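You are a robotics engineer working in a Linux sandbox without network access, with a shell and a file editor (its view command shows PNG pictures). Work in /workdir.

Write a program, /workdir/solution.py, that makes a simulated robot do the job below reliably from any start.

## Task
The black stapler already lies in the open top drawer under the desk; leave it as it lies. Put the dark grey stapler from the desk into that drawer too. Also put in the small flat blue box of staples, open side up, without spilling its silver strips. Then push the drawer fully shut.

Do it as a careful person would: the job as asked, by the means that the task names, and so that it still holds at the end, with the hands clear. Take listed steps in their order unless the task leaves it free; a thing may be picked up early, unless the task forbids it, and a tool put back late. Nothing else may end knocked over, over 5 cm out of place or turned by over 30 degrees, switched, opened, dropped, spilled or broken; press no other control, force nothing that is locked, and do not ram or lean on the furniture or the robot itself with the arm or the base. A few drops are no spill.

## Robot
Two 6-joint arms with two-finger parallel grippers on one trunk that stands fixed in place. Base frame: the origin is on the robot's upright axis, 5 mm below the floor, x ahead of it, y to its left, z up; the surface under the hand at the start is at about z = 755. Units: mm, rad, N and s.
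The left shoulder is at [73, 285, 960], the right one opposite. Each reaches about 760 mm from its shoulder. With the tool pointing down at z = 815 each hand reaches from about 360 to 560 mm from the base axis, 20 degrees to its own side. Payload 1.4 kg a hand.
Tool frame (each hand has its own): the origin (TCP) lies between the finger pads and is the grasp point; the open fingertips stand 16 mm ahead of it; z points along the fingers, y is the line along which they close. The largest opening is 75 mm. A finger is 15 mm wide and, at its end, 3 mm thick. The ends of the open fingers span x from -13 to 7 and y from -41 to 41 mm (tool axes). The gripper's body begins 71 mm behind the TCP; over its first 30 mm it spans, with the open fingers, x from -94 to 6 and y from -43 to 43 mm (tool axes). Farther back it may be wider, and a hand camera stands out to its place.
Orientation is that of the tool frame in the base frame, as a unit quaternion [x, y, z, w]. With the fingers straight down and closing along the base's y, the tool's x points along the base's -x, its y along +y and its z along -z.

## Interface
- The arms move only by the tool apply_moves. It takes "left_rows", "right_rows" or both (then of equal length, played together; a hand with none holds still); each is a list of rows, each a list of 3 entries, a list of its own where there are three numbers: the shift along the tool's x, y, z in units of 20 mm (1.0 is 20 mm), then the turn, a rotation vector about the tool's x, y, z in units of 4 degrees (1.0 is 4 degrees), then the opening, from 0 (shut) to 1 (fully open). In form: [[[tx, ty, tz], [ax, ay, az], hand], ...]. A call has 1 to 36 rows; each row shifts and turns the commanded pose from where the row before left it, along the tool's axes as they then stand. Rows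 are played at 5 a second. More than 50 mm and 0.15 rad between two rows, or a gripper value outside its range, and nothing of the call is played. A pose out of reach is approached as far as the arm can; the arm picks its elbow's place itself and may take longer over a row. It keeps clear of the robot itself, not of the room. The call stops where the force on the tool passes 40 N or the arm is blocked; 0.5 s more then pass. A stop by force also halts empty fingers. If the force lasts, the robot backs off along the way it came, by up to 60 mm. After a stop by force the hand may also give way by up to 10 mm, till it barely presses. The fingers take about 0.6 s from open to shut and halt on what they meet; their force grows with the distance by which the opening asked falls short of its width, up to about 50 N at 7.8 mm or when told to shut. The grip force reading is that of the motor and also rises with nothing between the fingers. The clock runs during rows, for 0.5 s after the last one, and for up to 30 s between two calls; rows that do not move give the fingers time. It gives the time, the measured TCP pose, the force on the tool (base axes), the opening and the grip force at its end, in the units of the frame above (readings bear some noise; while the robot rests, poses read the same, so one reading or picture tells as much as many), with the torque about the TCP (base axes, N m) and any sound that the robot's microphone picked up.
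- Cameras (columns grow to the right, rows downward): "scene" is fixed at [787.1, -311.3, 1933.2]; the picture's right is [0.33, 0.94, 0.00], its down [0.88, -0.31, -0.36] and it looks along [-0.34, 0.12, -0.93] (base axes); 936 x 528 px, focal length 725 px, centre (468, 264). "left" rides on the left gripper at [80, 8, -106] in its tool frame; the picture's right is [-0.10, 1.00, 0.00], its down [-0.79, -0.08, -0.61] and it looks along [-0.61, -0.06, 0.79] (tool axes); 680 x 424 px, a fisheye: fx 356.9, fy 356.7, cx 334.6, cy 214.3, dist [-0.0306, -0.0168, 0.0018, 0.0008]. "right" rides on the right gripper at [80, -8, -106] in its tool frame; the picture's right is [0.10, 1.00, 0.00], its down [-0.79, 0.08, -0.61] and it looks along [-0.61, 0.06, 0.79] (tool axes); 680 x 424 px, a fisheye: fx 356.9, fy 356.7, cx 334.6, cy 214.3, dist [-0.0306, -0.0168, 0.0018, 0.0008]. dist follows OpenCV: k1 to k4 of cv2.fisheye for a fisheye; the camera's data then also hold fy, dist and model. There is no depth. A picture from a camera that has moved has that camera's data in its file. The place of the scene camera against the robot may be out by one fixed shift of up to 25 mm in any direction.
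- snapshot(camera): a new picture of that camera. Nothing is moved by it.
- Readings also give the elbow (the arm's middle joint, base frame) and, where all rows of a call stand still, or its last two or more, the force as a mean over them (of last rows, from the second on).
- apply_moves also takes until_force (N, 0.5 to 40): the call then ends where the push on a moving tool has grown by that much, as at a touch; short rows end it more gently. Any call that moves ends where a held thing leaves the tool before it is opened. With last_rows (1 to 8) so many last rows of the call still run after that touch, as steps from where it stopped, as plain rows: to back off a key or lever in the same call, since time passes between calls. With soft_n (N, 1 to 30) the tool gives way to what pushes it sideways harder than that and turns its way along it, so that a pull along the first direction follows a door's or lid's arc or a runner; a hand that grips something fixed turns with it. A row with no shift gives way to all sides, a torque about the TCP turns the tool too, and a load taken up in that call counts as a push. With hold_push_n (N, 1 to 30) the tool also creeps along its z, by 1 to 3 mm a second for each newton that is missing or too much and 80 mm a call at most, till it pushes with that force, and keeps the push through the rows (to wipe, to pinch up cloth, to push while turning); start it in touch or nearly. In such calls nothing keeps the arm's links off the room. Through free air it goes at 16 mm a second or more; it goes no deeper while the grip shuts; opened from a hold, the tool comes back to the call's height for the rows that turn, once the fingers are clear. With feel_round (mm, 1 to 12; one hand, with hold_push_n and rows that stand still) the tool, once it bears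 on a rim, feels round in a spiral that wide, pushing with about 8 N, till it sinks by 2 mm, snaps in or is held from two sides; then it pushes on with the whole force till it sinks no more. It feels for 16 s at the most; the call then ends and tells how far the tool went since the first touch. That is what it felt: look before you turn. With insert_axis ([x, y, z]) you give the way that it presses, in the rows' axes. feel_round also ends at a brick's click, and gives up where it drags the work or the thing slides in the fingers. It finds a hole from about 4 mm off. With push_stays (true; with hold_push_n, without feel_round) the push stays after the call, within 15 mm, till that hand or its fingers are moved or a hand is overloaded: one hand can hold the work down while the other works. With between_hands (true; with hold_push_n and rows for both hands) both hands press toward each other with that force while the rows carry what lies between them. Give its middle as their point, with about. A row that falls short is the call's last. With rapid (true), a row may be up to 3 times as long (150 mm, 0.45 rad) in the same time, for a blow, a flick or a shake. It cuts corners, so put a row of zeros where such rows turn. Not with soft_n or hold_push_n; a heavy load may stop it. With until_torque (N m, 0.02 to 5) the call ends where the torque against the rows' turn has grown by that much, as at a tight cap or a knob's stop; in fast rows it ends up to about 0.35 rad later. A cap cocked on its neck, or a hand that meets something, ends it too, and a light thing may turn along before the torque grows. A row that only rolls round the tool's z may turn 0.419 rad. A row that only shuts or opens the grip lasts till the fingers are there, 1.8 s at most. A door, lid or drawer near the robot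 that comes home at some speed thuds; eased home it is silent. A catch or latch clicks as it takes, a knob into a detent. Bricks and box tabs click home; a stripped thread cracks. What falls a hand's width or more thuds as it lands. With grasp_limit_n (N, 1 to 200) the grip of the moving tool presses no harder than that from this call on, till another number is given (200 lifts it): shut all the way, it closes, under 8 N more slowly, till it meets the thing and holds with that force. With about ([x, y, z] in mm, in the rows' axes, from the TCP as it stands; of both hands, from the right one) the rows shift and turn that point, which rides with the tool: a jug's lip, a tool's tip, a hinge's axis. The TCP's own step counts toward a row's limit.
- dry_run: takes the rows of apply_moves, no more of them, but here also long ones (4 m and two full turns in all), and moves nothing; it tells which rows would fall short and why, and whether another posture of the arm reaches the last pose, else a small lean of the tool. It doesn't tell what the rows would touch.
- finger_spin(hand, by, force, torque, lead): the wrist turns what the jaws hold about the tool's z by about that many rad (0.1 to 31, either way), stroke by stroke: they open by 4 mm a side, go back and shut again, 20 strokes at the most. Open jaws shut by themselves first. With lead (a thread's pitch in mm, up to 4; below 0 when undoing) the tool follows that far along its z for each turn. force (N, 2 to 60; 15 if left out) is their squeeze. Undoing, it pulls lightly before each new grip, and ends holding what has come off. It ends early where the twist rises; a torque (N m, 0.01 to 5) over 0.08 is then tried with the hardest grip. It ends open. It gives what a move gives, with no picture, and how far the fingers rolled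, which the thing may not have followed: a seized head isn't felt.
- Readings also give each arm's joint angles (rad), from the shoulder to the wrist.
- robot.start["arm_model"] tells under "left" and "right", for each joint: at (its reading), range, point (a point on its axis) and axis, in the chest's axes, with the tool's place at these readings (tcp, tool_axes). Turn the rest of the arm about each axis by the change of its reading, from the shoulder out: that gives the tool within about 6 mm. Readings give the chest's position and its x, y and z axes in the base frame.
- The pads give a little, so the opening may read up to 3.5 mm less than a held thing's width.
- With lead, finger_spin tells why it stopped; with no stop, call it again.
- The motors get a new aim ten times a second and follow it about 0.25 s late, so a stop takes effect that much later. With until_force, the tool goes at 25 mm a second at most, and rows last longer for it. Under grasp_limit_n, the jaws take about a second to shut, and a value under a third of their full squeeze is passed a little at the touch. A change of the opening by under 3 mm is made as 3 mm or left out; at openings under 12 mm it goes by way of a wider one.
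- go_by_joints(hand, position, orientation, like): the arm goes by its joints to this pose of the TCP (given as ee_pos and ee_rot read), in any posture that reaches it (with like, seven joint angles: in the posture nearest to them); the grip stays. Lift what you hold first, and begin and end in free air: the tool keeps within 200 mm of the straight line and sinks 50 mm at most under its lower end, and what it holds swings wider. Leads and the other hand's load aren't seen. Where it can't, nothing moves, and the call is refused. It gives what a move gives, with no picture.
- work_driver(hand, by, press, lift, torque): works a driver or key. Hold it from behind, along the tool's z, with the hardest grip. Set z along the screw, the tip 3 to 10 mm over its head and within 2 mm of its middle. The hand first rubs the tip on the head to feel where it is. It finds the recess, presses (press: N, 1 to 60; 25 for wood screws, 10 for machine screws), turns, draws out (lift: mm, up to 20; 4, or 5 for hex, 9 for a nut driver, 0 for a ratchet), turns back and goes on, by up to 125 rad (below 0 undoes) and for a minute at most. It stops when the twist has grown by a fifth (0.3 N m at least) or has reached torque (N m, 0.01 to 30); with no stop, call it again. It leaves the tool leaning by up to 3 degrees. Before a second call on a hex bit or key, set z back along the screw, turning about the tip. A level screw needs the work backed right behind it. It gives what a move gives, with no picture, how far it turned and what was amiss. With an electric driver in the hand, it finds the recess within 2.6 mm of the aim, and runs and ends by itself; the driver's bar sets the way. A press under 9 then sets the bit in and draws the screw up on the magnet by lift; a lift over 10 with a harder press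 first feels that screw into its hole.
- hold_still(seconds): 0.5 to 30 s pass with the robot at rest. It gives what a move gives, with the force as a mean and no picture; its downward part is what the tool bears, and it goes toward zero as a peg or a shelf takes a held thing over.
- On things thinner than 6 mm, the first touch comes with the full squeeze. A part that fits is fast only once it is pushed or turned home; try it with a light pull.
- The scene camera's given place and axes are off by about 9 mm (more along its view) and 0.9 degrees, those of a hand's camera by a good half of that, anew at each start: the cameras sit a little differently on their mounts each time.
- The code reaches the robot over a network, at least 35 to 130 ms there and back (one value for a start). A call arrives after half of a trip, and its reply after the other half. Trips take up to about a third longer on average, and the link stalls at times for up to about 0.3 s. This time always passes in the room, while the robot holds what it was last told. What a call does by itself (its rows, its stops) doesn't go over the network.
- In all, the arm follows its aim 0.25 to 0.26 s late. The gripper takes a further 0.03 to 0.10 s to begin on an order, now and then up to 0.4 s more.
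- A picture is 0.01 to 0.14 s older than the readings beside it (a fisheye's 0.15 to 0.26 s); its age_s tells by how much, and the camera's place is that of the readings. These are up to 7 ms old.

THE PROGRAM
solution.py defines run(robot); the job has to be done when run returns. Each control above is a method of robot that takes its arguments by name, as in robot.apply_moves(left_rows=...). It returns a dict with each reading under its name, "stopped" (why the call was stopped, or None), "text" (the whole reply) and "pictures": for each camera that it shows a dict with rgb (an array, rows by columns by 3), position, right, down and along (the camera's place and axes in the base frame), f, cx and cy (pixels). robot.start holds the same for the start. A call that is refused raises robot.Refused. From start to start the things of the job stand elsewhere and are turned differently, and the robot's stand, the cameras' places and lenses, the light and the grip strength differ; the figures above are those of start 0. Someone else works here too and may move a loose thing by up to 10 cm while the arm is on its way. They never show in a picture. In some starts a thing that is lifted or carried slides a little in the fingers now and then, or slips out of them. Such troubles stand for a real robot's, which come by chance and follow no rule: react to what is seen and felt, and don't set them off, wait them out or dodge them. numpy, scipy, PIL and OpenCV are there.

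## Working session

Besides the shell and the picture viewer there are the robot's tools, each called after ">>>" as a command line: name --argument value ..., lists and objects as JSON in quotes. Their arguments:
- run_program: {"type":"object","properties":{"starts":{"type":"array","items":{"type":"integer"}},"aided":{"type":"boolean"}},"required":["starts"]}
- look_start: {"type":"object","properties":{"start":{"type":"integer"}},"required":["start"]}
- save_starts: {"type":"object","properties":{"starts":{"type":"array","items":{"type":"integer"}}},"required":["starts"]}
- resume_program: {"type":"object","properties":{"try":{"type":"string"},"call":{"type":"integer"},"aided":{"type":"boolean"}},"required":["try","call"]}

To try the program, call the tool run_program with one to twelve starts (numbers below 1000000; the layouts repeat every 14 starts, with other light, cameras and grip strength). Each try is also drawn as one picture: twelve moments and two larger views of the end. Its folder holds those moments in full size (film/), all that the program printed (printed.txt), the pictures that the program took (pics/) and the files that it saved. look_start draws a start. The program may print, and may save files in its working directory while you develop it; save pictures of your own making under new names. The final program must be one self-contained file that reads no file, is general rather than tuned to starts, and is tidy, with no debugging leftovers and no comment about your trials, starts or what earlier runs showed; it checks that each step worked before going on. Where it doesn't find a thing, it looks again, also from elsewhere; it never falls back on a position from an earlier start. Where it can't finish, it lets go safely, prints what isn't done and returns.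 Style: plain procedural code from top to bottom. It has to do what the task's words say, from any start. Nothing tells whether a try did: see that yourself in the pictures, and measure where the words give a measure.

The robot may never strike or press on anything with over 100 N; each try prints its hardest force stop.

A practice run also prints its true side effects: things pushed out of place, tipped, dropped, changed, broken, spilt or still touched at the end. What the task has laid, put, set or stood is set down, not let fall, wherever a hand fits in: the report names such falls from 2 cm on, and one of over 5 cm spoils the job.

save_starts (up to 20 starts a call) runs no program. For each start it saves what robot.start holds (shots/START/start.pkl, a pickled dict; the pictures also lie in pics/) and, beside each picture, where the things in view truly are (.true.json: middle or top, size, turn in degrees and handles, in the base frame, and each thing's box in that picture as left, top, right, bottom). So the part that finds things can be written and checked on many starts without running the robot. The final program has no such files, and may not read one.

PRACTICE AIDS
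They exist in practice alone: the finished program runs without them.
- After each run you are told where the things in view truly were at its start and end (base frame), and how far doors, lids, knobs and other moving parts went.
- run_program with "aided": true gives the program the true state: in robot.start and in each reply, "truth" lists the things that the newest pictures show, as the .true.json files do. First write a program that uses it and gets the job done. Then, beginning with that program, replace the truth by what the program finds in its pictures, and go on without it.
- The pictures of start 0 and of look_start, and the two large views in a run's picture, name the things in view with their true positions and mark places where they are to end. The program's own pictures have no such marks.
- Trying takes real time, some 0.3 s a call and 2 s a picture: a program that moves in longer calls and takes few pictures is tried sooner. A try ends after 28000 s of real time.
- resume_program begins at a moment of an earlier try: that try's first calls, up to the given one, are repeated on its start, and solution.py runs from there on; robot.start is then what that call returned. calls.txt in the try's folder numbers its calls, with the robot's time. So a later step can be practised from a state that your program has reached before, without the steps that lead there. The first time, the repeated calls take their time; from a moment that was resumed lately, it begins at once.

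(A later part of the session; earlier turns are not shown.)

```bash
cd /workdir/dev; cat p1_base.py p2_shapes.py
```

```text
"""Put the grey stapler and the box of staples into the open top drawer, then shut the drawer.

Lengths are in mm, angles in rad, poses are 4 x 4 matrices. The desk frame has its origin in the
middle of the open drawer's floor, y along the way the drawer opens and z up.

Every picture is matched against the outlines of the furniture, the things and the fingers. That
tells where they are, and it also calibrates the cameras and the arms against the desk.
"""
import itertools

import cv2
import numpy as np
from scipy.linalg import block_diag
from scipy.ndimage import map_coordinates
from scipy.spatial import ConvexHull
from scipy.spatial.transform import Rotation

HANDS = ("right", "left")
SIDE = {"left": 1, "right": -1}
OTHER = {"left": "right", "right": "left"}


# ---------------------------------------------------------------- poses

def shift(x=0.0, y=0.0, z=0.0):
    """A translation; arrays give a stack of poses."""
    xyz = np.stack(np.broadcast_arrays(x, y, z), -1)
    pose = np.tile(np.eye(4), xyz.shape[:-1] + (1, 1))
    pose[..., :3, 3] = xyz
    return pose


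def turn(axis, angle):
    """A rotation about "x", "y" or "z"; an array of angles gives a stack of poses."""
    i, j = {"x": (1, 2), "y": (2, 0), "z": (0, 1)}[axis]
    pose = np.tile(np.eye(4), np.shape(angle) + (1, 1))
    pose[..., i, i] = pose[..., j, j] = np.cos(angle)
    pose[..., j, i] = np.sin(angle)
    pose[..., i, j] = -np.sin(angle)
    return pose


def make_pose(position, rotation):
    pose = shift(*position)
    pose[:3, :3] = rotation.as_matrix()
    return pose


def from_vector(vector):
    return make_pose(vector[:3], Rotation.from_rotvec(vector[3:]))


def to_vector(pose):
    return np.r_[pose[:3, 3], Rotation.from_matrix(pose[:3, :3]).as_rotvec()]


def invert(pose):
    return np.linalg.inv(pose)


def apply(pose, points):
    """Points (n x 3) moved by a pose or by each pose of a stack."""
    return points @ np.swapaxes(pose[..., :3, :3], -1, -2) + pose[..., None, :3, 3]


def length(vectors):
    return np.linalg.norm(vectors, axis=-1)


def unit(vectors):
    return vectors / np.maximum(length(vectors), 1e-9)[..., None]


def wrap(angle):
    return (angle + np.pi) % (2 * np.pi) - np.pi


def grid(*axes):
    """All combinations of the given values, as one flat array for each axis."""
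    return [values.ravel() for values in np.meshgrid(*axes, indexing="ij")]


def between(start, end, step, turn_step):
    """Poses along the straight way from start (left out) to end."""
    way = to_vector(invert(start) @ end)
    count = max(1, int(np.ceil(max(length(way[:3]) / step, length(way[3:]) / turn_step))))
    return [start @ from_vector(way * k / count) for k in range(1, count + 1)]


# ---------------------------------------------------------------- the arms

ARM_BASE = np.array([60.0, 300.0, 960.0])
SHOULDER_OUT, UPPER_ARM, FOREARM, FOREARM_RISE, WRIST = 20.0, 264.0, 245.0, 60.0, 74.0
TOOL_LENGTH, TOOL_OFFSET = 166.3, 44.0
JOINT_LOW = np.array([-2.58, -1.53, 0.04, -1.535, 0.04, -2.059])
JOINT_HIGH = np.array([3.01, 2.059, 3.05, 1.535, 3.10, 2.059])
FULL_GAP, FINGERTIP = 75.0, 16.0


def arm_frames(hand, joints):
    """Poses of the shoulder, the elbow, the two wrist joints and the tool in the base frame."""
    q, side = np.moveaxis(joints, -1, 0), SIDE[hand]
    root = shift(*(ARM_BASE * [1, side, 1])) @ turn("z", -side * q[0])
    shoulder = root @ shift(SHOULDER_OUT) @ turn("y", q[1])
    elbow = shoulder @ shift(z=UPPER_ARM) @ turn("y", q[2] - np.pi / 2)
    wrist = elbow @ shift(FOREARM, 0, FOREARM_RISE) @ turn("y", q[3])
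    flange = wrist @ shift(WRIST) @ turn("z", side * (q[4] - np.pi / 2)) @ turn("x", -side * q[5])
    tool = flange @ shift(TOOL_LENGTH, 0, -TOOL_OFFSET) @ turn("y", np.pi / 2)
    return shoulder, elbow, wrist, flange, tool


def solve_joints(hand, tool):
    """Joint angles for tool poses in the base frame, and the reach to spare (below 0: none)."""
    side = SIDE[hand]
    across, along = tool[..., :3, 0], tool[..., :3, 2]
    centre = tool[..., :3, 3] - TOOL_LENGTH * along - TOOL_OFFSET * across - ARM_BASE * [1, side, 1]
    heading = np.arctan2(centre[..., 1], centre[..., 0])
    local = turn("z", -heading) @ tool
    pitch = np.arctan2(-local[..., 2, 2], local[..., 0, 2])
    swing = np.arcsin(np.clip(local[..., 1, 2], -1, 1))
    rest = turn("z", -swing) @ turn("y", -pitch) @ local
    roll = np.arctan2(rest[..., 2, 1], rest[..., 1, 1])
    out = length(centre[..., :2]) - SHOULDER_OUT - WRIST * np.cos(pitch)
    up = centre[..., 2] + WRIST * np.sin(pitch)
    span, fore = np.hypot(out, up), np.hypot(FOREARM, FOREARM_RISE)
    bend = np.arccos(np.clip((span**2 - UPPER_ARM**2 - fore**2) / (2 * UPPER_ARM * fore), -1, 1))
    lift = np.arctan2(out, up) - np.arctan2(fore * np.sin(bend), UPPER_ARM + fore * np.cos(bend))
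    elbow = bend + np.arctan2(FOREARM_RISE, FOREARM)
    joints = np.stack([-side * heading, lift, elbow, wrap(pitch - lift - elbow + np.pi / 2),
                       np.pi / 2 + side * swing, -side * roll], -1)
    free = np.minimum(joints - JOINT_LOW, JOINT_HIGH - joints).min(-1)
    return joints, np.minimum(UPPER_ARM + fore - span, 150 * free)


def joint_loads(frames):
    """Rough gravity torques on the three pitch joints, to which their sag is proportional."""
    points = np.array([frame[:2, 3] for frame in frames])
    out = length(points - points[0])
    weights = np.array([0, 13, 8, 9, 5]) / 1000
    return np.array([weights[k + 1:] @ (out[k + 1:] - out[k]) for k in range(3)])


# ---------------------------------------------------------------- shapes

def solid(points, look=None, group=None):
    """A convex body. Its look is the picture channel in which its outline shows and whether it is
    brighter (1) or darker (-1) than what is behind it. Bodies of one group merge in a picture."""
    points = np.array(points, float)
    faces = np.unique(ConvexHull(points).equations.round(5), axis=0)
    return {"points": points, "faces": faces, "look": look, "group": group}


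def block(x, y, z):
    return list(itertools.product(x, y, z))


def mirrored(points):
    return np.r_[points, np.array(points) * [1, -1, 1]]


GREY, WOOD, RED = range(3)
DESK_TOP, DESK_EDGE, DESK_END = 280.0, -166.2, 212.5
CABINET_TOP, CABINET_FRONT = 149.2, -145.9
DRAWER_HALF, DRAWER_FRONT, WALL_TOP, FRONT_TOP = 145.6, 168.0, 92.8, 123.7
HANDLE_FRONT, HANDLE_TOP, HANDLE_BOTTOM = 228.0, 92.4, 82.0
DRAWER_TRAVEL = 341.0

DESK = [solid(block((-550, DESK_END), (-480, DESK_EDGE), (DESK_TOP - 0.2, DESK_TOP)), (GREY, 1), "top"),
        solid(block((-900, DESK_END), (-800, DESK_EDGE), (DESK_TOP - 0.2, DESK_TOP)), None, "top"),
        solid(block((-900, DESK_END - 3), (-800, DESK_EDGE - 3), (210, DESK_TOP - 4))),
        solid(block((-198.2, 204.5), (-240, CABINET_FRONT), (131.2, CABINET_TOP)), (WOOD, 1), "wood"),
        solid(block((-198, 203), (-162, CABINET_FRONT), (-400, -28)), None, "wood")]
DRAWER = [solid(block((-198.1, 203), (179.7, 195), (-25.2, FRONT_TOP)), (WOOD, 1), "wood"),
          solid(block((-85.1, 76.7), (216.6, 228.6), (HANDLE_BOTTOM, HANDLE_TOP)), (GREY, 1)),
          solid(block((147.5, 159.8), (-200, 179), (WALL_TOP - 0.2, WALL_TOP)), (GREY, 1)),
          solid(block((-157.9, -DRAWER_HALF), (-200, 179), (WALL_TOP - 0.2, WALL_TOP)), (GREY, 1)),
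          solid(block((150, 157), (-200, 176), (-15, WALL_TOP - 4))),
          solid(block((-155, -148), (-200, 176), (-15, WALL_TOP - 4))),
          solid(block((-165, 167), (-200, 176), (-20, -5)))]

FINGER_TIP = FINGER_TIP_
FINGER_ROOT = FINGER_ROOT_
FINGERS = {side: [solid(np.array(FINGER_TIP) * [1, side, 1], (GREY, -1), "hand"),
                  solid(np.array(FINGER_ROOT) * [1, side, 1], (GREY, -1), "hand"),
                  solid(np.array(block((-70, 4), (0, 33), (-75, -52))) * [1, side, 1], None, "hand")]
           for side in (1, -1)}
PALM = [solid(block((-94, 8), (-60, 60), (-110, -66)), None, "hand")]

# The things have their origin in the middle of their underside and x along their length.
STAPLER_BASE = STAPLER_BASE_
STAPLER_LEVER = STAPLER_LEVER_
SHAPES = {"stapler": [solid(mirrored(STAPLER_BASE), (RED, -1), "stapler"),
                      solid(mirrored(STAPLER_LEVER), (RED, -1), "stapler")],
          "box": [solid(block((-42, 42), (-32.7, 32.7), (0, 14)), (RED, -1), "box")]}

# Balls (x, y, z, radius) that cover the arm, in the frames that arm_frames gives.
UPPER_ARM_BALLS = np.array([(0, 0, z, 45) for z in range(0, 265, 44)], float)
FOREARM_BALLS = np.array([(x, 0, 60, 42) for x in range(20, 246, 45)], float)
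WRIST_BALLS = np.array([(0, 0, 0, 45), (40, 0, 45, 40), (74, 0, 65, 42), (74, 0, 0, 38)], float)
HAND_BALLS = np.array([(-44, 0, -125, 42), (80, 0, -110, 26), (45, 0, -122, 16), (15, 0, -130, 16)]
                      + [(x, y, -86, 20) for x in (-78, -44, -10) for y in (-32, 0, 32)], float)
FINGER_BALLS = np.array([(0, 1, 9, 7), (-6, 2, -4, 11), (-6, 6, -22, 12), (-22, 6, -24, 12),
                         (-10, 13, -46, 16), (-36, 12, -48, 16), (-10, 15, -66, 17),
                         (-46, 15, -66, 17)], float)
CHEST = np.array([(-130, -400, 850), (130, 400, 895)], float)
MAST_BALLS = np.array([(-60, 0, z, 50) for z in range(900, 1500, 40)], float)


def moved_balls(pose, balls):
    centres = apply(pose, balls[:, :3])
    return np.concatenate([centres, np.broadcast_to(balls[:, 3:], centres.shape[:-1] + (1,))], -1)


def finger_balls(gap):
    one = FINGER_BALLS + [0, gap / 2, 0, 0]
    return np.r_[one, one * [1, -1, 1, 1]]


def arm_balls(frames):
    """Balls over an arm and its hand, without the fingers."""
    shoulder, elbow, wrist, _, tool = frames
    return np.concatenate([moved_balls(shoulder, UPPER_ARM_BALLS), moved_balls(elbow, FOREARM_BALLS),
                           moved_balls(wrist, WRIST_BALLS), moved_balls(tool, HAND_BALLS)], -2)
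```

```bash
cd /workdir/dev; cat p3_vision.py p4_find.py
```

```text
# ---------------------------------------------------------------- calibration

# One vector holds all that the pictures calibrate; these are its parts.
DESK_PLACE, SLID, SCENE_MOUNT = slice(0, 4), 4, slice(5, 11)
ARM_PART = {hand: {"joints": slice(at, at + 6), "sag": slice(at + 6, at + 9),
                   "root": slice(at + 9, at + 12), "mount": slice(at + 12, at + 18)}
            for hand, at in (("right", 11), ("left", 29))}
ARM_DOUBT = np.r_[np.radians([0.7, 1, 1, 3.5, 2.5, 2.5, 0.06, 0.08, 0.4]), 7, 7, 7,
                  3.5, 3.5, 6, np.radians([0.4] * 3)]
FIRST_DOUBT = np.r_[30, 30, 12, 0.06, 8, 15, 15, 18, np.radians([0.8] * 3), ARM_DOUBT, ARM_DOUBT]
USUAL_SAG = np.radians([0.08, 0.03, 0.4])
JOINT_PLAY = np.radians([0.1, 0.12, 0.12, 0.25, 0.25, 0.25])
USUAL_FLOOR_HEIGHT = 470.0
STATE_SIZE = len(FIRST_DOUBT)


def desk_pose(state):
    x, y, z, yaw = state[DESK_PLACE]
    return shift(x, y, z) @ turn("z", yaw)


def read_joints(reading, hand):
    return np.delete(reading[hand + "_joint angles"], 2)


def read_pose(reading, hand):
    return make_pose(reading[hand + "_ee_pos"], Rotation.from_quat(reading[hand + "_ee_rot"]))


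def joint_errors(state, hand, joints):
    """How far the joints truly lie from their readings."""
    part = ARM_PART[hand]
    sag = (USUAL_SAG + state[part["sag"]]) * joint_loads(arm_frames(hand, joints))
    return state[part["joints"]] + np.r_[0, sag, 0, 0]


def arm_to_desk(job, hand, state=None):
    """From the frame in which an arm is reckoned to the desk frame. The tool's read position is
    nearly right in the posture that the arm starts in, whatever the errors of its joints."""
    state = job["state"] if state is None else state
    first = job["first joints"][hand]
    read, true = arm_frames(hand, np.array([first, first + joint_errors(state, hand, first)]))[-1]
    return invert(desk_pose(state)) @ shift(*(read[:3, 3] - true[:3, 3] + state[ARM_PART[hand]["root"]]))


def true_frames(job, hand, joints, state=None, play=0.0):
    """The arm's frames in the desk frame, for read joint angles."""
    state = job["state"] if state is None else state
    frames = arm_frames(hand, joints + joint_errors(state, hand, joints) + play)
    return arm_to_desk(job, hand, state) @ np.array(frames)


def tool_pose(job, hand):
    """Where the tool truly is now, in the desk frame."""
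    return true_frames(job, hand, read_joints(job["reading"], hand))[-1]


def pose_to_read(job, hand, pose):
    """What the tool's pose reads when it is truly at this pose of the desk frame."""
    joints, _ = solve_joints(hand, invert(arm_to_desk(job, hand)) @ pose)
    return arm_frames(hand, joints - joint_errors(job["state"], hand, joints))[-1]


# ---------------------------------------------------------------- pictures

def make_shot(camera, picture, reading):
    rgb = cv2.GaussianBlur(picture["rgb"].astype(np.float32), (0, 0), 0.8)
    axes = np.array([picture["right"], picture["down"], picture["along"]]).T
    pose = make_pose(picture["position"], Rotation.from_matrix(axes))
    if camera != "scene":
        pose = invert(arm_frames(camera, read_joints(reading, camera))[-1]) @ pose
    return {"camera": camera, "reading": reading, "mount": pose, "rgb": rgb,
            "channels": [rgb.mean(2), 1.5 * (rgb[..., 0] - 0.8 * rgb[..., 2]), rgb[..., 0]],
            "focal": np.array([picture["f"], picture.get("fy", picture["f"])]),
            "centre": np.array([picture["cx"], picture["cy"]]), "size": np.array(rgb.shape[1::-1]),
            "fisheye": picture["dist"] if picture.get("model") == "fisheye" else None}


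def take_shot(job, camera):
    picture = job["robot"].snapshot(camera=camera)["pictures"][camera]
    return make_shot(camera, picture, job["reading"])


def bent_angle(shot, angle):
    return angle * np.polyval(np.r_[shot["fisheye"][::-1], 1], angle**2)


def project(shot, points):
    """Pixels of points that are given in the camera's frame."""
    if shot["fisheye"] is None:
        flat = points[..., :2] / np.maximum(points[..., 2:], 1e-3)
    else:
        angle = np.arctan2(length(points[..., :2]), points[..., 2])
        flat = unit(points[..., :2]) * bent_angle(shot, np.minimum(angle, 1.6))[..., None]
    return flat * shot["focal"] + shot["centre"]


def sight_rays(shot, pixels):
    flat = (pixels - shot["centre"]) / shot["focal"]
    if shot["fisheye"] is None:
        return unit(np.concatenate([flat, np.ones_like(flat[..., :1])], -1))
    table = np.linspace(0, 1.6, 200)
    angle = np.interp(length(flat), bent_angle(shot, table), table)[..., None]
    return np.concatenate([unit(flat) * np.sin(angle), np.cos(angle)], -1)


def in_picture(shot, pixels):
    inside = ((pixels > 5) & (pixels < shot["size"] - 6)).all(-1)
    if shot["fisheye"] is not None:
        inside &= length((pixels - shot["centre"]) / shot["focal"]) < 0.94
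    return inside


def sample(image, pixels):
    return map_coordinates(image, [pixels[..., 1], pixels[..., 0]], order=1, mode="nearest")


def camera_pose(job, shot, state=None, play=0.0):
    """The camera's pose in the desk frame."""
    state = job["state"] if state is None else state
    camera = shot["camera"]
    if camera == "scene":
        return invert(desk_pose(state)) @ shot["mount"] @ from_vector(state[SCENE_MOUNT])
    tool = true_frames(job, camera, read_joints(shot["reading"], camera), state, play)[-1]
    return tool @ shot["mount"] @ from_vector(state[ARM_PART[camera]["mount"]])


def ray_hits(body, view, rays, grow=0.0):
    """How far the camera's rays go before they meet a solid (inf: they miss it)."""
    normals = body["faces"][:, :3] @ view[:3, :3].T
    height = body["faces"][:, 3] - normals @ view[:3, 3] - grow
    slope = rays @ normals.T + 1e-12
    enter = np.where(slope < 0, -height / slope, -np.inf).max(-1)
    leave = np.where(slope > 0, -height / slope, np.inf).min(-1)
    return np.where((enter < leave) & (enter > 0), enter, np.inf)


def robot_hits(job, shot, view, rays):
    """The same for the robot's chest, mast and arms, but for the arm that bears the camera."""
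    base = view @ invert(desk_pose(job["state"]))
    balls = [moved_balls(base, MAST_BALLS)]
    for hand in HANDS:
        if hand != shot["camera"]:
            frames = view @ true_frames(job, hand, read_joints(shot["reading"], hand))
            fingers = finger_balls(shot["reading"][hand + "_finger_gap"])
            balls += [arm_balls(frames), moved_balls(frames[-1], fingers)]
    balls = np.concatenate(balls)
    along = rays @ balls[:, :3].T
    met = (along > 0) & (length(balls[:, :3])**2 - along**2 < (balls[:, 3] + 12)**2)
    return np.minimum(np.where(met, along, np.inf).min(-1),
                      ray_hits(solid(block(*CHEST.T)), base, rays, 10))


# ---------------------------------------------------------------- matching outlines

def bodies_in(shot, things):
    """The rigid bodies that a picture is matched against, in the order that views_of keeps."""
    hand = [] if shot["camera"] == "scene" else [FINGERS[1], FINGERS[-1], PALM]
    return [SHAPES[thing["name"]] for thing in things] + [DESK, DRAWER] + hand


def views_of(job, shot, things, values):
    """Each body's pose in the camera's frame. The values are the calibration, the play in the
    joints and, for each thing, a move from its expected pose along its own axes."""
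    state, play, moves = np.split(values, [STATE_SIZE, STATE_SIZE + 6])
    desk = invert(camera_pose(job, shot, state, play))
    views, frames, hand = [desk, desk @ shift(y=-state[SLID])], {"desk": desk}, shot["camera"]
    if hand != "scene":
        tool = frames["tool"] = invert(shot["mount"] @ from_vector(state[ARM_PART[hand]["mount"]]))
        half = shot["reading"][hand + "_finger_gap"] / 2
        views += [tool @ shift(y=half), tool @ shift(y=-half), tool]
    return np.array([frames[thing["frame"]] @ thing["pose"] @ from_vector(move)
                     for thing, move in zip(things, moves.reshape(-1, 6))] + views)


def silhouette(shot, body, view, spacing):
    """Points on a solid's outline, with their pixels and the outward directions in the picture."""
    corners = apply(view, body["points"])
    hull = ConvexHull(np.r_[corners, np.zeros((1, 3))], qhull_options="QJ")
    through_eye = (hull.simplices == len(corners)).any(1)
    start, end = corners[np.sort(hull.simplices[through_eye])[:, :2].T]
    spans = length(unit(start) - unit(end)) * shot["focal"][0] / spacing
    marks = np.arange(0.5, spans.sum())
    edge = np.searchsorted(np.cumsum(spans), marks)
    share = 1 - (np.cumsum(spans)[edge] - marks) / spans[edge]
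    start, end, outward = start[edge], end[edge], hull.equations[through_eye, :3][edge]
    share = share * length(start) / (share * length(start) + (1 - share) * length(end))
    points = start + share[:, None] * (end - start)
    pixels = project(shot, points)
    normals = unit(project(shot, points + 0.1 * unit(end - start)) - pixels)[:, ::-1] * [1, -1]
    normals *= np.sign(((project(shot, points + 0.1 * outward) - pixels) * normals).sum(1))[:, None]
    keep = in_picture(shot, pixels)
    return points[keep], pixels[keep], normals[keep]


def outline(shot, bodies, views, spacings):
    """The visible outline points of all bodies, as a table of columns."""
    solids = [(k, part) for k, body in enumerate(bodies) for part in body]
    columns = []
    for k, part in solids:
        if part["look"] is None:
            continue
        points, pixels, normals = silhouette(shot, part, views[k], spacings[k])
        beside = sight_rays(shot, pixels + 2 * normals)
        seen = np.ones(len(points), bool)
        for j, other in solids:
            if other is part:
                continue
            if part["group"] and part["group"] == other["group"]:
                seen &= np.isinf(ray_hits(other, views[j], beside))
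            else:
                seen &= ray_hits(other, views[j], unit(points), 1.5) > length(points) - 12
        count = seen.sum()
        columns.append((np.full(count, k), apply(invert(views[k]), points[seen]), pixels[seen],
                        normals[seen] * -part["look"][1], np.full(count, part["look"][0])))
    return dict(zip(("body", "point", "pixel", "uphill", "channel"), map(np.concatenate, zip(*columns))))


def rows_of(table, which):
    return {name: column[which] for name, column in table.items()}


def points_of(edges, views):
    return apply(views[edges["body"]], edges["point"][:, None])[:, 0]


def find_edges(shot, edges, reach):
    """How far along its normal each outline point finds an edge of the right sense, and if it does."""
    steps = np.arange(-reach - 1.5, reach + 1.6, 0.5)
    uphill = edges["uphill"][:, None, None]
    pixels = (edges["pixel"][:, None, None] + uphill * steps[:, None]
              + uphill[..., ::-1] * [1, -1] * np.array([-1.5, 0, 1.5])[:, None, None])
    profile = np.zeros((len(pixels), len(steps)))
    for k, image in enumerate(shot["channels"]):
        profile[edges["channel"] == k] = sample(image, pixels[edges["channel"] == k]).mean(1)
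    rise = profile[:, 4:] - profile[:, :-4]
    before, here, after, steps = rise[:, :-2], rise[:, 1:-1], rise[:, 2:], steps[3:-3]
    peaks = np.where((here >= before) & (here >= after) & (here > 4), here, 0)
    best = np.arange(len(peaks)), np.argmax(peaks * np.exp(-0.5 * (steps / reach)**2), 1)
    fine = 0.25 * (before - after)[best] / np.minimum((before - 2 * here + after)[best], -1e-6)
    found = peaks[best] > 0
    return np.where(found, steps[best[1]] + fine, reach), found


DIRECTIONS = 12


def direction_bin(vectors):
    turns = np.arctan2(vectors[..., 1], vectors[..., 0]) / (2 * np.pi)
    return np.round(turns * DIRECTIONS).astype(int) % DIRECTIONS


def edge_distances(shot):
    """For each channel and direction, every pixel's distance to the nearest such edge."""
    if "distances" not in shot:
        maps = []
        for image in shot["channels"]:
            smooth = cv2.GaussianBlur(image, (0, 0), 1.0)
            dx, dy = cv2.Sobel(smooth, -1, 1, 0), cv2.Sobel(smooth, -1, 0, 1)
            edge = cv2.Canny(dx.astype(np.int16), dy.astype(np.int16), 18, 36, L2gradient=True) > 0
            slope = np.hypot(dx, dy)
            for angle in np.arange(DIRECTIONS) * 2 * np.pi / DIRECTIONS:
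                such = edge & (dx * np.cos(angle) + dy * np.sin(angle) > 0.88 * slope)
                maps.append(cv2.distanceTransform((~such).astype(np.uint8), cv2.DIST_L2, 3))
        shot["distances"] = np.minimum(maps, 255).astype(np.uint8)
    return shot["distances"]


def edge_support(shot, channel, uphill, pixels, slack):
    """From 1 where an edge of the right direction passes through a pixel to 0 at the slack."""
    column, row = np.moveaxis(np.clip(np.round(pixels), 0, shot["size"] - 1).astype(int), -1, 0)
    distance = edge_distances(shot)[channel * DIRECTIONS + direction_bin(uphill), row, column]
    return np.maximum(1 - distance / slack, 0) * in_picture(shot, pixels)


def linearise(job, shot, things, values, spread):
    """The outline at these values, and how its pixels move with each value."""
    views = views_of(job, shot, things, values)
    edges = outline(shot, bodies_in(shot, things), views, [5] * len(things) + [10, 7, 5, 5, 5])
    points = points_of(edges, views)
    edges = rows_of(edges, robot_hits(job, shot, views[len(things)], unit(points)) > length(points))
    index = np.arange(len(values))
    own = [SCENE_MOUNT] if shot["camera"] == "scene" else ARM_PART[shot["camera"]].values()
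    flow = np.zeros((len(edges["body"]), 2, len(values)))
    for k in np.concatenate([index[:SLID + 1], index[STATE_SIZE:]] + [index[part] for part in own]):
        step = 1e-3 * spread[k]
        moved = views_of(job, shot, things, values + step * (index == k))
        flow[..., k] = (project(shot, points_of(edges, moved)) - edges["pixel"]) / step
    return edges, flow


def rough_step(shot, edges, flow, doubt):
    """A random search, narrowing round by round, for the change that lays the outline on edges."""
    root = np.linalg.cholesky(doubt)
    _, _, modes = np.linalg.svd((flow @ root).reshape(-1, len(root)), full_matrices=False)
    basis = root @ modes[:14].T
    motion = (flow @ basis).reshape(-1, basis.shape[1])
    random = np.random.default_rng(0)
    mean, spread = np.zeros(basis.shape[1]), 1.4 * np.eye(basis.shape[1])
    for _ in range(10):
        scatter = np.sqrt(np.mean((motion @ spread * motion).sum(1)))
        if scatter < 1.5:
            break
        tries = random.multivariate_normal(mean, spread, 1000)
        pixels = edges["pixel"] + (tries @ motion.T).reshape(len(tries), -1, 2)
        score = edge_support(shot, edges["channel"], edges["uphill"], pixels, 3 + 0.5 * scatter).mean(1)
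        best = tries[np.argsort(0.002 * (tries**2).sum(1) - score)[:60]]
        mean, spread = best.mean(0), 0.9 * np.cov(best.T) + 0.1 * spread
    return basis @ mean


def match(job, shot, things=(), learn=True):
    """Fits the calibration and the things (each a name, a frame, an expected pose and its doubt)
    to a picture. Gives the share of the furniture's outline that was found, and the things with
    their fitted pose, the share of their outline that was found and how much of it is in view."""
    extra = np.concatenate([JOINT_PLAY] + [thing["doubt"] for thing in things])
    prior, doubt = np.r_[job["state"], 0 * extra], block_diag(job["doubt"], np.diag(extra**2))
    spread, belief = np.sqrt(np.diag(doubt)), np.linalg.inv(doubt)
    values = prior + rough_step(shot, *linearise(job, shot, things, prior, spread), doubt)
    for reach in (8, 5, 3, 3):
        edges, flow = linearise(job, shot, things, values, spread)
        offset, found = find_edges(shot, edges, reach)
        slope = (flow * edges["uphill"][..., None]).sum(1)
        step = np.zeros(len(values))
        for scale in np.linspace(reach / 2, max(reach / 5, 0.7), 5):
            weight = found / (1 + ((offset - slope @ step) / scale)**2)**2 / 1.5**2
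            sureness = belief + slope.T * weight @ slope
            step = np.linalg.solve(sureness, slope.T * weight @ offset - belief @ (values - prior))
        values = values + step
    on_edge = found & (abs(offset - slope @ step) < 1.5)
    furniture = np.isin(edges["body"] - len(things), (0, 1))
    quality = on_edge[furniture].sum() / max(furniture.sum(), 20)
    views, fitted = views_of(job, shot, things, values), []
    for k, thing in enumerate(things):
        mine = edges["body"] == k
        corners = project(shot, apply(views[k], corners_of(thing["name"]))).astype(np.float32)
        whole = cv2.arcLength(cv2.convexHull(corners), True) / 5
        fitted.append({**thing, "pose": thing["pose"] @ from_vector(values[STATE_SIZE + 6 + 6 * k:][:6]),
                       "found": on_edge[mine].sum() / max(mine.sum(), 8), "in view": mine.sum() / whole})
    if learn and quality > 0.55:
        job["state"] = values[:STATE_SIZE]
        job["doubt"] = np.linalg.inv(sureness)[:STATE_SIZE, :STATE_SIZE] + np.diag((FIRST_DOUBT / 100)**2)
    shot["view"] = views[len(things)]
    DEBUG(locals())
    return quality, fitted


def corners_of(name):
    return np.concatenate([part["points"] for part in SHAPES[name]])


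def find_desk(job, shot):
    """Looks for the desk with its open drawer anywhere in front of the robot."""
    lines = [((-198, 196, FRONT_TOP), (203, 196, FRONT_TOP), (0, -1, 0), WOOD, 14),
             ((-198, 170, FRONT_TOP), (203, 170, FRONT_TOP), (0, 1, 0), WOOD, 10),
             ((-198, CABINET_FRONT, 145), (203, CABINET_FRONT, 145), (0, -1, 0), WOOD, 8),
             ((-300, DESK_EDGE, DESK_TOP), (DESK_END, DESK_EDGE, DESK_TOP), (0, -1, 0), GREY, 10),
             ((DESK_END, DESK_EDGE, DESK_TOP), (DESK_END, -400, DESK_TOP), (-1, 0, 0), GREY, 3),
             ((-85, HANDLE_FRONT, HANDLE_TOP), (77, HANDLE_FRONT, HANDLE_TOP), (0, -1, 0), GREY, 6),
             ((-198, 180, FRONT_TOP), (-198, 195, FRONT_TOP), (1, 0, 0), WOOD, 3),
             ((203, 180, FRONT_TOP), (203, 195, FRONT_TOP), (-1, 0, 0), WOOD, 3)]
    points = np.concatenate([np.linspace(start, end, count) for start, end, _, _, count in lines])
    uphill, channel = (np.repeat([line[k] for line in lines], [line[4] for line in lines], 0) for k in (2, 3))
    x, y = grid(np.arange(250, 760, 15), np.arange(-400, 500, 15))
    guesses = []
    for yaw in np.radians(np.arange(-60, 120, 3)):
        views = invert(shot["mount"]) @ shift(x, y, USUAL_FLOOR_HEIGHT) @ turn("z", yaw)
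        pixels = project(shot, apply(views, points))
        slopes = project(shot, apply(views, points + uphill)) - pixels
        score = edge_support(shot, channel, slopes, pixels, shot["focal"][0] / 45).mean(1)
        guesses.append((score.max(), x[score.argmax()], y[score.argmax()], yaw))
    results = []
    for _, x, y, yaw in sorted(guesses, reverse=True)[:8]:
        trial = {**job, "state": np.zeros(STATE_SIZE), "doubt": np.diag(FIRST_DOUBT**2)}
        trial["state"][DESK_PLACE] = x, y, USUAL_FLOOR_HEIGHT, yaw
        results.append((match(trial, shot)[0], trial))
        if results[-1][0] > 0.85:
            break
    quality, trial = max(results, key=lambda result: result[0])
    if quality > 0.65:
        job.update(trial)
    return quality > 0.65


# ---------------------------------------------------------------- finding the things

ON_DESK = {"x": (-420, 200), "y": (-540, DESK_EDGE), "z": DESK_TOP}
IN_DRAWER = {"x": (-130, 130), "y": (-150, 150), "z": 0.0}
LYING = np.array([8, 8, 0.3, 0.003, 0.003, 0.12])


def lying_thing(name, pose, doubt=LYING):
    return {"name": name, "frame": "desk", "pose": pose, "doubt": doubt}


def likely_poses(job, shot, name, area):
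    """The few places in an area where the thing's outline has the most edges under it."""
    tile, view, guesses = 60, shot["view"], []
    dx, dy = grid(np.arange(-tile / 2, tile / 2, 4), np.arange(-tile / 2, tile / 2, 4))
    middle = area["z"] + corners_of(name)[:, 2].mean()
    for x, y in zip(*grid(*(np.arange(low + tile / 2, high + tile / 2, tile) for low, high in (area["x"], area["y"])))):
        points = apply(view, np.c_[np.r_[x, x + dx], np.r_[y, y + dy], np.full(len(dx) + 1, middle)])
        pixels = project(shot, points)
        if not (in_picture(shot, pixels) & (robot_hits(job, shot, view, unit(points)) > length(points))).any():
            continue
        scale = shot["focal"][0] / length(points[0])
        for yaw in np.radians(np.arange(0, 180 if name == "box" else 360, 15)):
            pose = shift(x, y, area["z"]) @ turn("z", yaw)
            _, rim, outward = silhouette(shot, {"points": corners_of(name)}, view @ pose, 8 * scale)
            support = edge_support(shot, RED, outward, rim + (pixels[1:] - pixels[0])[:, None], 9 * scale)
            score = support.sum(1) / max(len(rim), 30)
            guesses.append((score.max(), shift(dx[score.argmax()], dy[score.argmax()]) @ pose))
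    chosen = []
    for score, pose in sorted(guesses, key=lambda guess: -guess[0]):
        if score < 0.4 or len(chosen) == 4:
            break
        if all(length(pose[:3, 3] - other[:3, 3]) > 30 or pose[:3, 0] @ other[:3, 0] < 0.5 for other in chosen):
            chosen.append(pose)
    return chosen


def search(job, shot, name, area, least=0.72):
    """The pose of the thing if a matched picture shows it in that area, else None."""
    fits = [match(job, shot, [lying_thing(name, pose)], learn=False)[1][0]
            for pose in likely_poses(job, shot, name, area)]
    DEBUG(locals())
    fits = [fit for fit in fits if fit["found"] > least and fit["in view"] > 0.65]
    return max(fits, key=lambda fit: fit["found"])["pose"] if fits else None
```

```bash
cd /workdir/dev; cat build.py logger.py u.py learn.py t_find.py; cat shapes.json | head -c 3000
```

```text
import json,glob,sys,textwrap,re
def fmt(name,pts):
    items=['(%s)'%', '.join('%g'%round(v,1) for v in p) for p in pts];ind=' '*(len(name)+3);lines=['']
    for it in items:
        if len(ind)+len(lines[-1])+len(it)>100:lines.append('')
        lines[-1]+=it+', '
    return '['+('\n'+ind).join(l.rstrip() for l in lines)[:-1]+']'
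def source(debug=True):
    s=''.join(open(f).read() for f in sorted(glob.glob('/workdir/dev/p[0-9]_*.py')))
    for k,v in json.load(open('/workdir/dev/shapes.json')).items():s=s.replace('= '+k,'= '+fmt(k,v))
    if not debug: s=''.join(l for l in s.splitlines(True) if 'DEBUG' not in l)
    return s
if __name__=='__main__':
    open('/workdir/dev/S.py','w').write(source()+'\nLAST={}\ndef DEBUG(d): LAST.clear(); LAST.update(d)\n')
    if 'dev' in sys.argv: open('/workdir/solution.py','w').write(source()+open('/workdir/dev/dbg.py').read()+open('/workdir/dev/logger.py').read())
    if 'final' in sys.argv: open('/workdir/solution.py','w').write(source(False))


# ---- development logger
import pickle as _pk, time as _tm, traceback as _tb, io as _io, contextlib as _cl
_run = run
class _Log:
    def __init__(s, r): s._r = r; s.log = [("start", {}, r.start)]; s.start = r.start; s.Refused = r.Refused
    def __getattr__(s, n):
        f = getattr(s._r, n)
        def g(*a, **k):
            try: out = f(*a, **k)
            except s.Refused as e:
                s.log.append((n, k, {"refused": str(e)})); print("  [refused]", e); raise
            s.log.append((n, k, out))
            if out.get("stopped"): print("  [call %d stopped]" % (len(s.log) - 1), out["stopped"])
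            for key in out:
                if "sound" in key or "hear" in key or "micro" in key: print("  [call %d]" % (len(s.log) - 1), key, out[key])
            return out
        return g
def run(robot):
    global _R
    _R = r = _Log(robot); buf = _io.StringIO()
    np.set_printoptions(precision=1, suppress=True, linewidth=200)
    with _cl.redirect_stdout(buf):
        try: _run(r)
        except Exception: _tb.print_exc(file=buf)
    open("out.txt", "w").write(buf.getvalue())
    _pk.dump(r.log, open("log.pkl", "wb"))
    print(buf.getvalue().strip().split("\n")[-1][:200], "| cpu %.0f s" % _tm.process_time())
import pickle,json,cv2,numpy as np
from scipy.spatial.transform import Rotation as Rot
np.set_printoptions(precision=2,suppress=True,linewidth=170)
def load(s):
    d=pickle.load(open(f'/workdir/shots/{s}/start.pkl','rb'))
    T={}
    for c in ['scene','left','right']:
        for t in json.load(open(f'/workdir/shots/{s}/pics/000_{c}.true.json'))['things']: T.setdefault(t['name'],t)
    T['start']=s
    return d,T
def Rz(a): c,s=np.cos(a),np.sin(a); return np.array([[c,-s,0],[s,c,0],[0,0,1.]])
def dframe(T):
    if T['start']>=14:
        T0=load(T['start']%14)[1];o,y=dframe(T0);return o+np.array(T['staple box']['centre'])-T0['staple box']['centre'],y
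    o=np.array(T['top desk drawer']['top']); b=np.array(T['staple box']['centre']); k=np.array(T['drawer key']['handles'][0])
    v=k-b
    yaw=np.arctan2(v[1],v[0])-np.arctan2(484,-65.5)
    return o,yaw
def grid(ims,n):
    ims=list(ims)
    while len(ims)%n: ims.append(ims[0]*0)
    return np.vstack([np.hstack(ims[i:i+n]) for i in range(0,len(ims),n)])
def gam(im,g=0.6): return (255*(im/255.)**g).astype(np.uint8)
def cam_of(p):
    return dict(R=Rot.from_matrix(np.array([p['right'],p['down'],p['along']]).T).as_matrix(),t=np.array(p['position'],float),f=p['f'],fy=p.get('fy',p['f']),cx=p['cx'],cy=p['cy'],dist=p.get('dist'))
def project(c,P):
    X=(np.asarray(P,float)-c['t'])@c['R']
    if c['dist'] is None: xy=X[...,:2]/np.maximum(X[...,2:],1)
    else:
        r=np.hypot(X[...,0],X[...,1])+1e-9; th=np.arctan2(r,X[...,2]); k=c['dist'];t2=th*th
        xy=X[...,:2]*(th*(1+t2*(k[0]+t2*(k[1]+t2*(k[2]+t2*k[3]))))/r)[...,None]
    return xy*[c['f'],c['fy']]+[c['cx'],c['cy']]
def moved(c,v):
    c=dict(c);c['t']=c['t']+v[:3];c['R']=Rot.from_rotvec(v[3:]).as_matrix()@c['R'];return c
def in_frame(c,o,R):
    c=dict(c);c['t']=(c['t']-o)@R;c['R']=R.T@c['R'];return c
SAVED=list(range(56))+[63,68,82,96]
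def newjob(S,d):
    return {'state':np.zeros(S.STATE_SIZE),'doubt':np.diag(S.FIRST_DOUBT**2),'reading':d,'first joints':{h:S.read_joints(d,h) for h in S.HANDS}}
def truepose(S,T):
    o,y=dframe(T);D=S.shift(*o)@S.turn('z',y);st=T['grey stapler'];b=T['staple box']
    return D,S.invert(D)@S.shift(*st['centre'][:2],o[2]+280)@S.turn('z',np.radians(st['yaw']+90)),S.shift(-88,-266,280)
def overlay(L,k=1.5):
    im=cv2.resize(gam(L['shot']['rgb'][...,::-1].clip(0,255),.7),None,fx=k,fy=k)
    for u,ok in zip(L['edges']['pixel'],L['on_edge']):cv2.circle(im,tuple(int(round((a+.5)*k-.5)) for a in u),1,(0,255,0) if ok else (0,0,255),-1)
    return im
from u import *
import S,glob,itertools
from scipy.optimize import least_squares
def pairs(V,own,P):
    I=np.array([(i,j) for i,j in itertools.combinations(range(len(V)),2) if own[i]==own[j]]);a,b=V[I[:,0]],V[I[:,1]]
    t=(((P[:,None]-a)*(b-a)).sum(-1)/(((b-a)**2).sum(-1)+1e-9)).clip(0,1)
    k=S.length(a+t[...,None]*(b-a)-P[:,None]).argmin(1);n=np.arange(len(P));W=np.zeros((len(P),len(V)));W[n,I[k,0]]=1-t[n,k];W[n,I[k,1]]=t[n,k];return W
def res(V,W,views,pn,sh):
    return ((S.project(sh,S.apply(views,(W@V)[:,None])[:,0])-pn[0])*pn[1]).sum(1)
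def bundle(obs,x,x0,sx,measure,fun,SG,reaches):
    for reach in reaches:
        H=np.diag(1/sx**2);b=(x-x0)/sx**2;Q=[];keep=[]
        for o in obs:
            M=measure(o,x,reach)
            if M is None:continue
            sc=max(reach/5,.6)
            for _ in range(3):
                r=fun(o,M,x,o['m']);w=1/(1+(r/sc)**2)
                Jc=np.array([(fun(o,M,x,o['m']+e*SG*1e-3)-r)/1e-3 for e in np.eye(6)]).T
                Hc=np.linalg.inv(Jc.T*w@Jc+np.eye(6));o['m']=o['m']-SG*(Hc@(Jc.T*w@r+o['m']/SG))
            r=fun(o,M,x,o['m']);w=1/(1+(r/sc)**2);Q.append(np.mean(abs(r)<1));Hc=np.linalg.inv(Jc.T*w@Jc+np.eye(6))
            Jg=np.array([(fun(o,M,x+e*1e-3,o['m'])-r)/1e-3 for e in np.eye(len(x))]).T;B=Jg.T*w@Jc
            H+=Jg.T*w@Jg-B@Hc@B.T;b+=Jg.T*w@r-B@Hc@(Jc.T*w@r+o['m']/SG);keep.append((o,Hc@B.T))
        dx=-np.linalg.solve(H+np.eye(len(x))*(1e7 if reach>4 else 3),b);x=x+dx
        for o,K in keep:o['m']=o['m']-SG*(K@dx)
        print(reach,np.mean(Q).round(3),abs(dx).max().round(2),end='; ')
    m=np.array([o['m'] for o in obs])*[1,1,1,57.3,57.3,57.3];print('\n',m.mean(0),m.std(0))
    return x
def runshots(s):
    f=glob.glob(f'../runs/00[2-5]_start{s}/log.pkl')
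    for n,k,o in pickle.load(open(f[0],'rb'))[1:] if f else []:
        if 'left_ee_pos' in o:rd=o
        for cam,p in o.get('pictures',{}).items():yield cam,p,rd
def slim(sh,k): sh['channels']=[sh['channels'][k]]*3;del sh['rgb'];sh.pop('distances',0);return sh
if __name__=='__main__':
    J=json.load(open('shapes.json'));obs=[]
    for s in SAVED:
        d,T=load(s);R=list(runshots(s))
        for h in S.HANDS:
            sh=[slim(S.make_shot(h,d['pictures'][h],d),0)]+[slim(S.make_shot(h,p,rd),0) for c,p,rd in R if c==h=='right' and rd['right_ee_pos'][2]<885 and rd['right_ee_pos'][1]<-300]
            obs.append(dict(sh=sh,m=np.zeros(6)))
    nt=len(J['FINGER_TIP_']);x0=np.array(J['FINGER_TIP_']+J['FINGER_ROOT_'][3:],float).ravel()
    def verts(x):x=x.reshape(-1,3);return np.r_[x[:nt],x[4:7],x[nt:]]
    own=np.r_[[0]*nt,[1]*6]
    sx=np.full((len(x0)//3,3),3.);sx[[0,2,3,5,6],1]=.02;sx[[5,nt+1]]=.05;sx[[6,7,nt,nt+2],2]=.05;sx[[0,1,2],2]=.02;sx=sx.ravel()
    def vw(sh,m):
        t=S.invert(sh['mount']@S.from_vector(m));g=sh['reading'][sh['camera']+'_finger_gap']/2;return np.array([t@S.shift(y=g),t@S.shift(y=-g)@np.diag([1,-1,1,1]),t])
    def measure(o,x,reach):
        V=verts(x);F=[S.solid(V[:nt],(0,-1),'hand'),S.solid(V[nt:],(0,-1),'hand'),S.FINGERS[1][2]];M=[]
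        for sh in o['sh']:
            e=S.outline(sh,[F,F,S.PALM],vw(sh,o['m']),[3]*3);off,fd=S.find_edges(sh,e,reach)
            px=(e['pixel']+off[:,None]*e['uphill'])[fd];e=S.rows_of(e,fd);M.append((pairs(V,own,e['point']),e['body'],(px,e['uphill'])))
        return M
    def fun(o,M,x,m):
        V=verts(x);return np.concatenate([res(V,I,vw(sh,m)[b],r,sh) for sh,(I,b,r) in zip(o['sh'],M)])
    x=bundle(obs,x0.copy(),x0,sx,measure,fun,np.r_[3,3,5,[.006]*3],(30,22,22,16,16,10,10,6,4,3,3,8,4,3,3,3,3,3))
    V=verts(x);print(V.tolist().__len__(),V.round(1).tolist());J['FINGER_TIP_']=V[:nt].round(1).tolist();J['FINGER_ROOT_']=V[nt:].round(1).tolist();json.dump(J,open('shapes_new.json','w'))
    ims=[]
    for o in [obs[i] for i in(0,6,14,24)]:
        sh=o['sh'][-1];(W,b,pn)=measure(o,x,3)[-1];px=S.project(sh,S.apply(vw(sh,o['m'])[b],(W@V)[:,None])[:,0])
        im=cv2.cvtColor(cv2.resize(gam(sh['channels'][0]),None,fx=2,fy=2),cv2.COLOR_GRAY2BGR)
        for u in px:im[int(round(u[1]*2+.5)),int(round(u[0]*2+.5))]=0,0,255
        ims.append(im[290:600,330:980])
    cv2.imwrite('v.png',grid(ims,2));m=np.array([o['m'] for o in obs]);print(m[::2].mean(0),m[1::2].mean(0))
from u import *
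import S,time,sys
from multiprocessing import Pool
np.set_printoptions(precision=0)
def one(s):
    d,T=load(s);job=newjob(S,d);D,st,bx=truepose(S,T);out=[]
    sh={c:S.make_shot(c,p,d) for c,p in d['pictures'].items()};S.find_desk(job,sh['scene'])
    for c in ('right','left','scene'):S.match(job,sh[c])
    for c in sh:
        for n,a,tr in(('stapler',S.ON_DESK,st),('box',S.ON_DESK,bx),('stapler',S.IN_DRAWER,S.shift(72,-14)@S.turn('z',-np.pi/2))):
            t=time.time();p=S.search(job,sh[c],n,a,.72 if a is S.ON_DESK else .4);F=[(S.to_vector(S.invert(tr)@f['pose'])[[0,1,5]]*[1,1,57.3],f['found'],f['in view']) for f in S.LAST['fits']]
            out.append((s,c,n if a is S.ON_DESK else 'black',None if p is None else S.to_vector(S.invert(tr)@p)[[0,1,5]]*[1,1,57.3],F,time.time()-t))
    return out
O=sum(Pool(2).map(one,SAVED[:28]),[]);pickle.dump(O,open('find.pkl','wb'))
for c in('scene','right','left'):
    for n in('stapler','box','black'):
        R=[o for o in O if o[1]==c and o[2]==n];E=[(o[0],o[3]) for o in R if o[3] is not None]
        bad=[(s,e) for s,e in E if np.hypot(*e[:2])>12 or abs((e[2]+90)%180-90)>8];flip=sum(abs(e[2])>90 for s,e in E)
        G=np.array([e for s,e in E if np.hypot(*e[:2])<12]);G[:,2]=(G[:,2]+90)%180-90
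        wrong=max([f[1] for o in R for f in o[4] if np.hypot(*f[0][:2])>30 and f[2]>.65]+[0])
        print(c,n,len(E),'/',len(R),'flip',flip,'bad',bad,'mean',G.mean(0).round(1).tolist(),'std',G.std(0).round(1).tolist(),'best wrong %.2f'%wrong,'t %.1f'%np.mean([o[5] for o in R]))
{"FINGER_TIP_": [[5, 0, 16], [5, 1.5, 16], [0, 0, 14.8], [-6.3, 0, 11.3], [8, 6.6, -13.7], [6, 0, -13], [-23.6, 0, -12.7], [7, 2.3, 11]], "FINGER_ROOT_": [[8, 6.6, -13.7], [6, 0, -13], [-23.6, 0, -12.7], [7.7, 23.2, -52.1], [5, 1, -52], [-70.4, 4.4, -57]], "STAPLER_BASE_": [[-68, 17, 1], [-65, 20, 1], [61.5, 20, 1], [68, 8, 1.5], [-69, 17, 16], [-64, 20.8, 16], [62, 21, 8], [68.6, 9.7, 9.7]], "STAPLER_LEVER_": [[-68, 18, 18], [-69, 17.3, 32.9], [-63, 9.9, 40.2], [61.3, 19.9, 41.1], [66.7, 8.4, 43], [64.7, 9.6, 56], [58, 18.8, 53], [0, 20, 30], [0, 18.2, 47], [0, 10.9, 54.5], [43, 9, 58]]}
```

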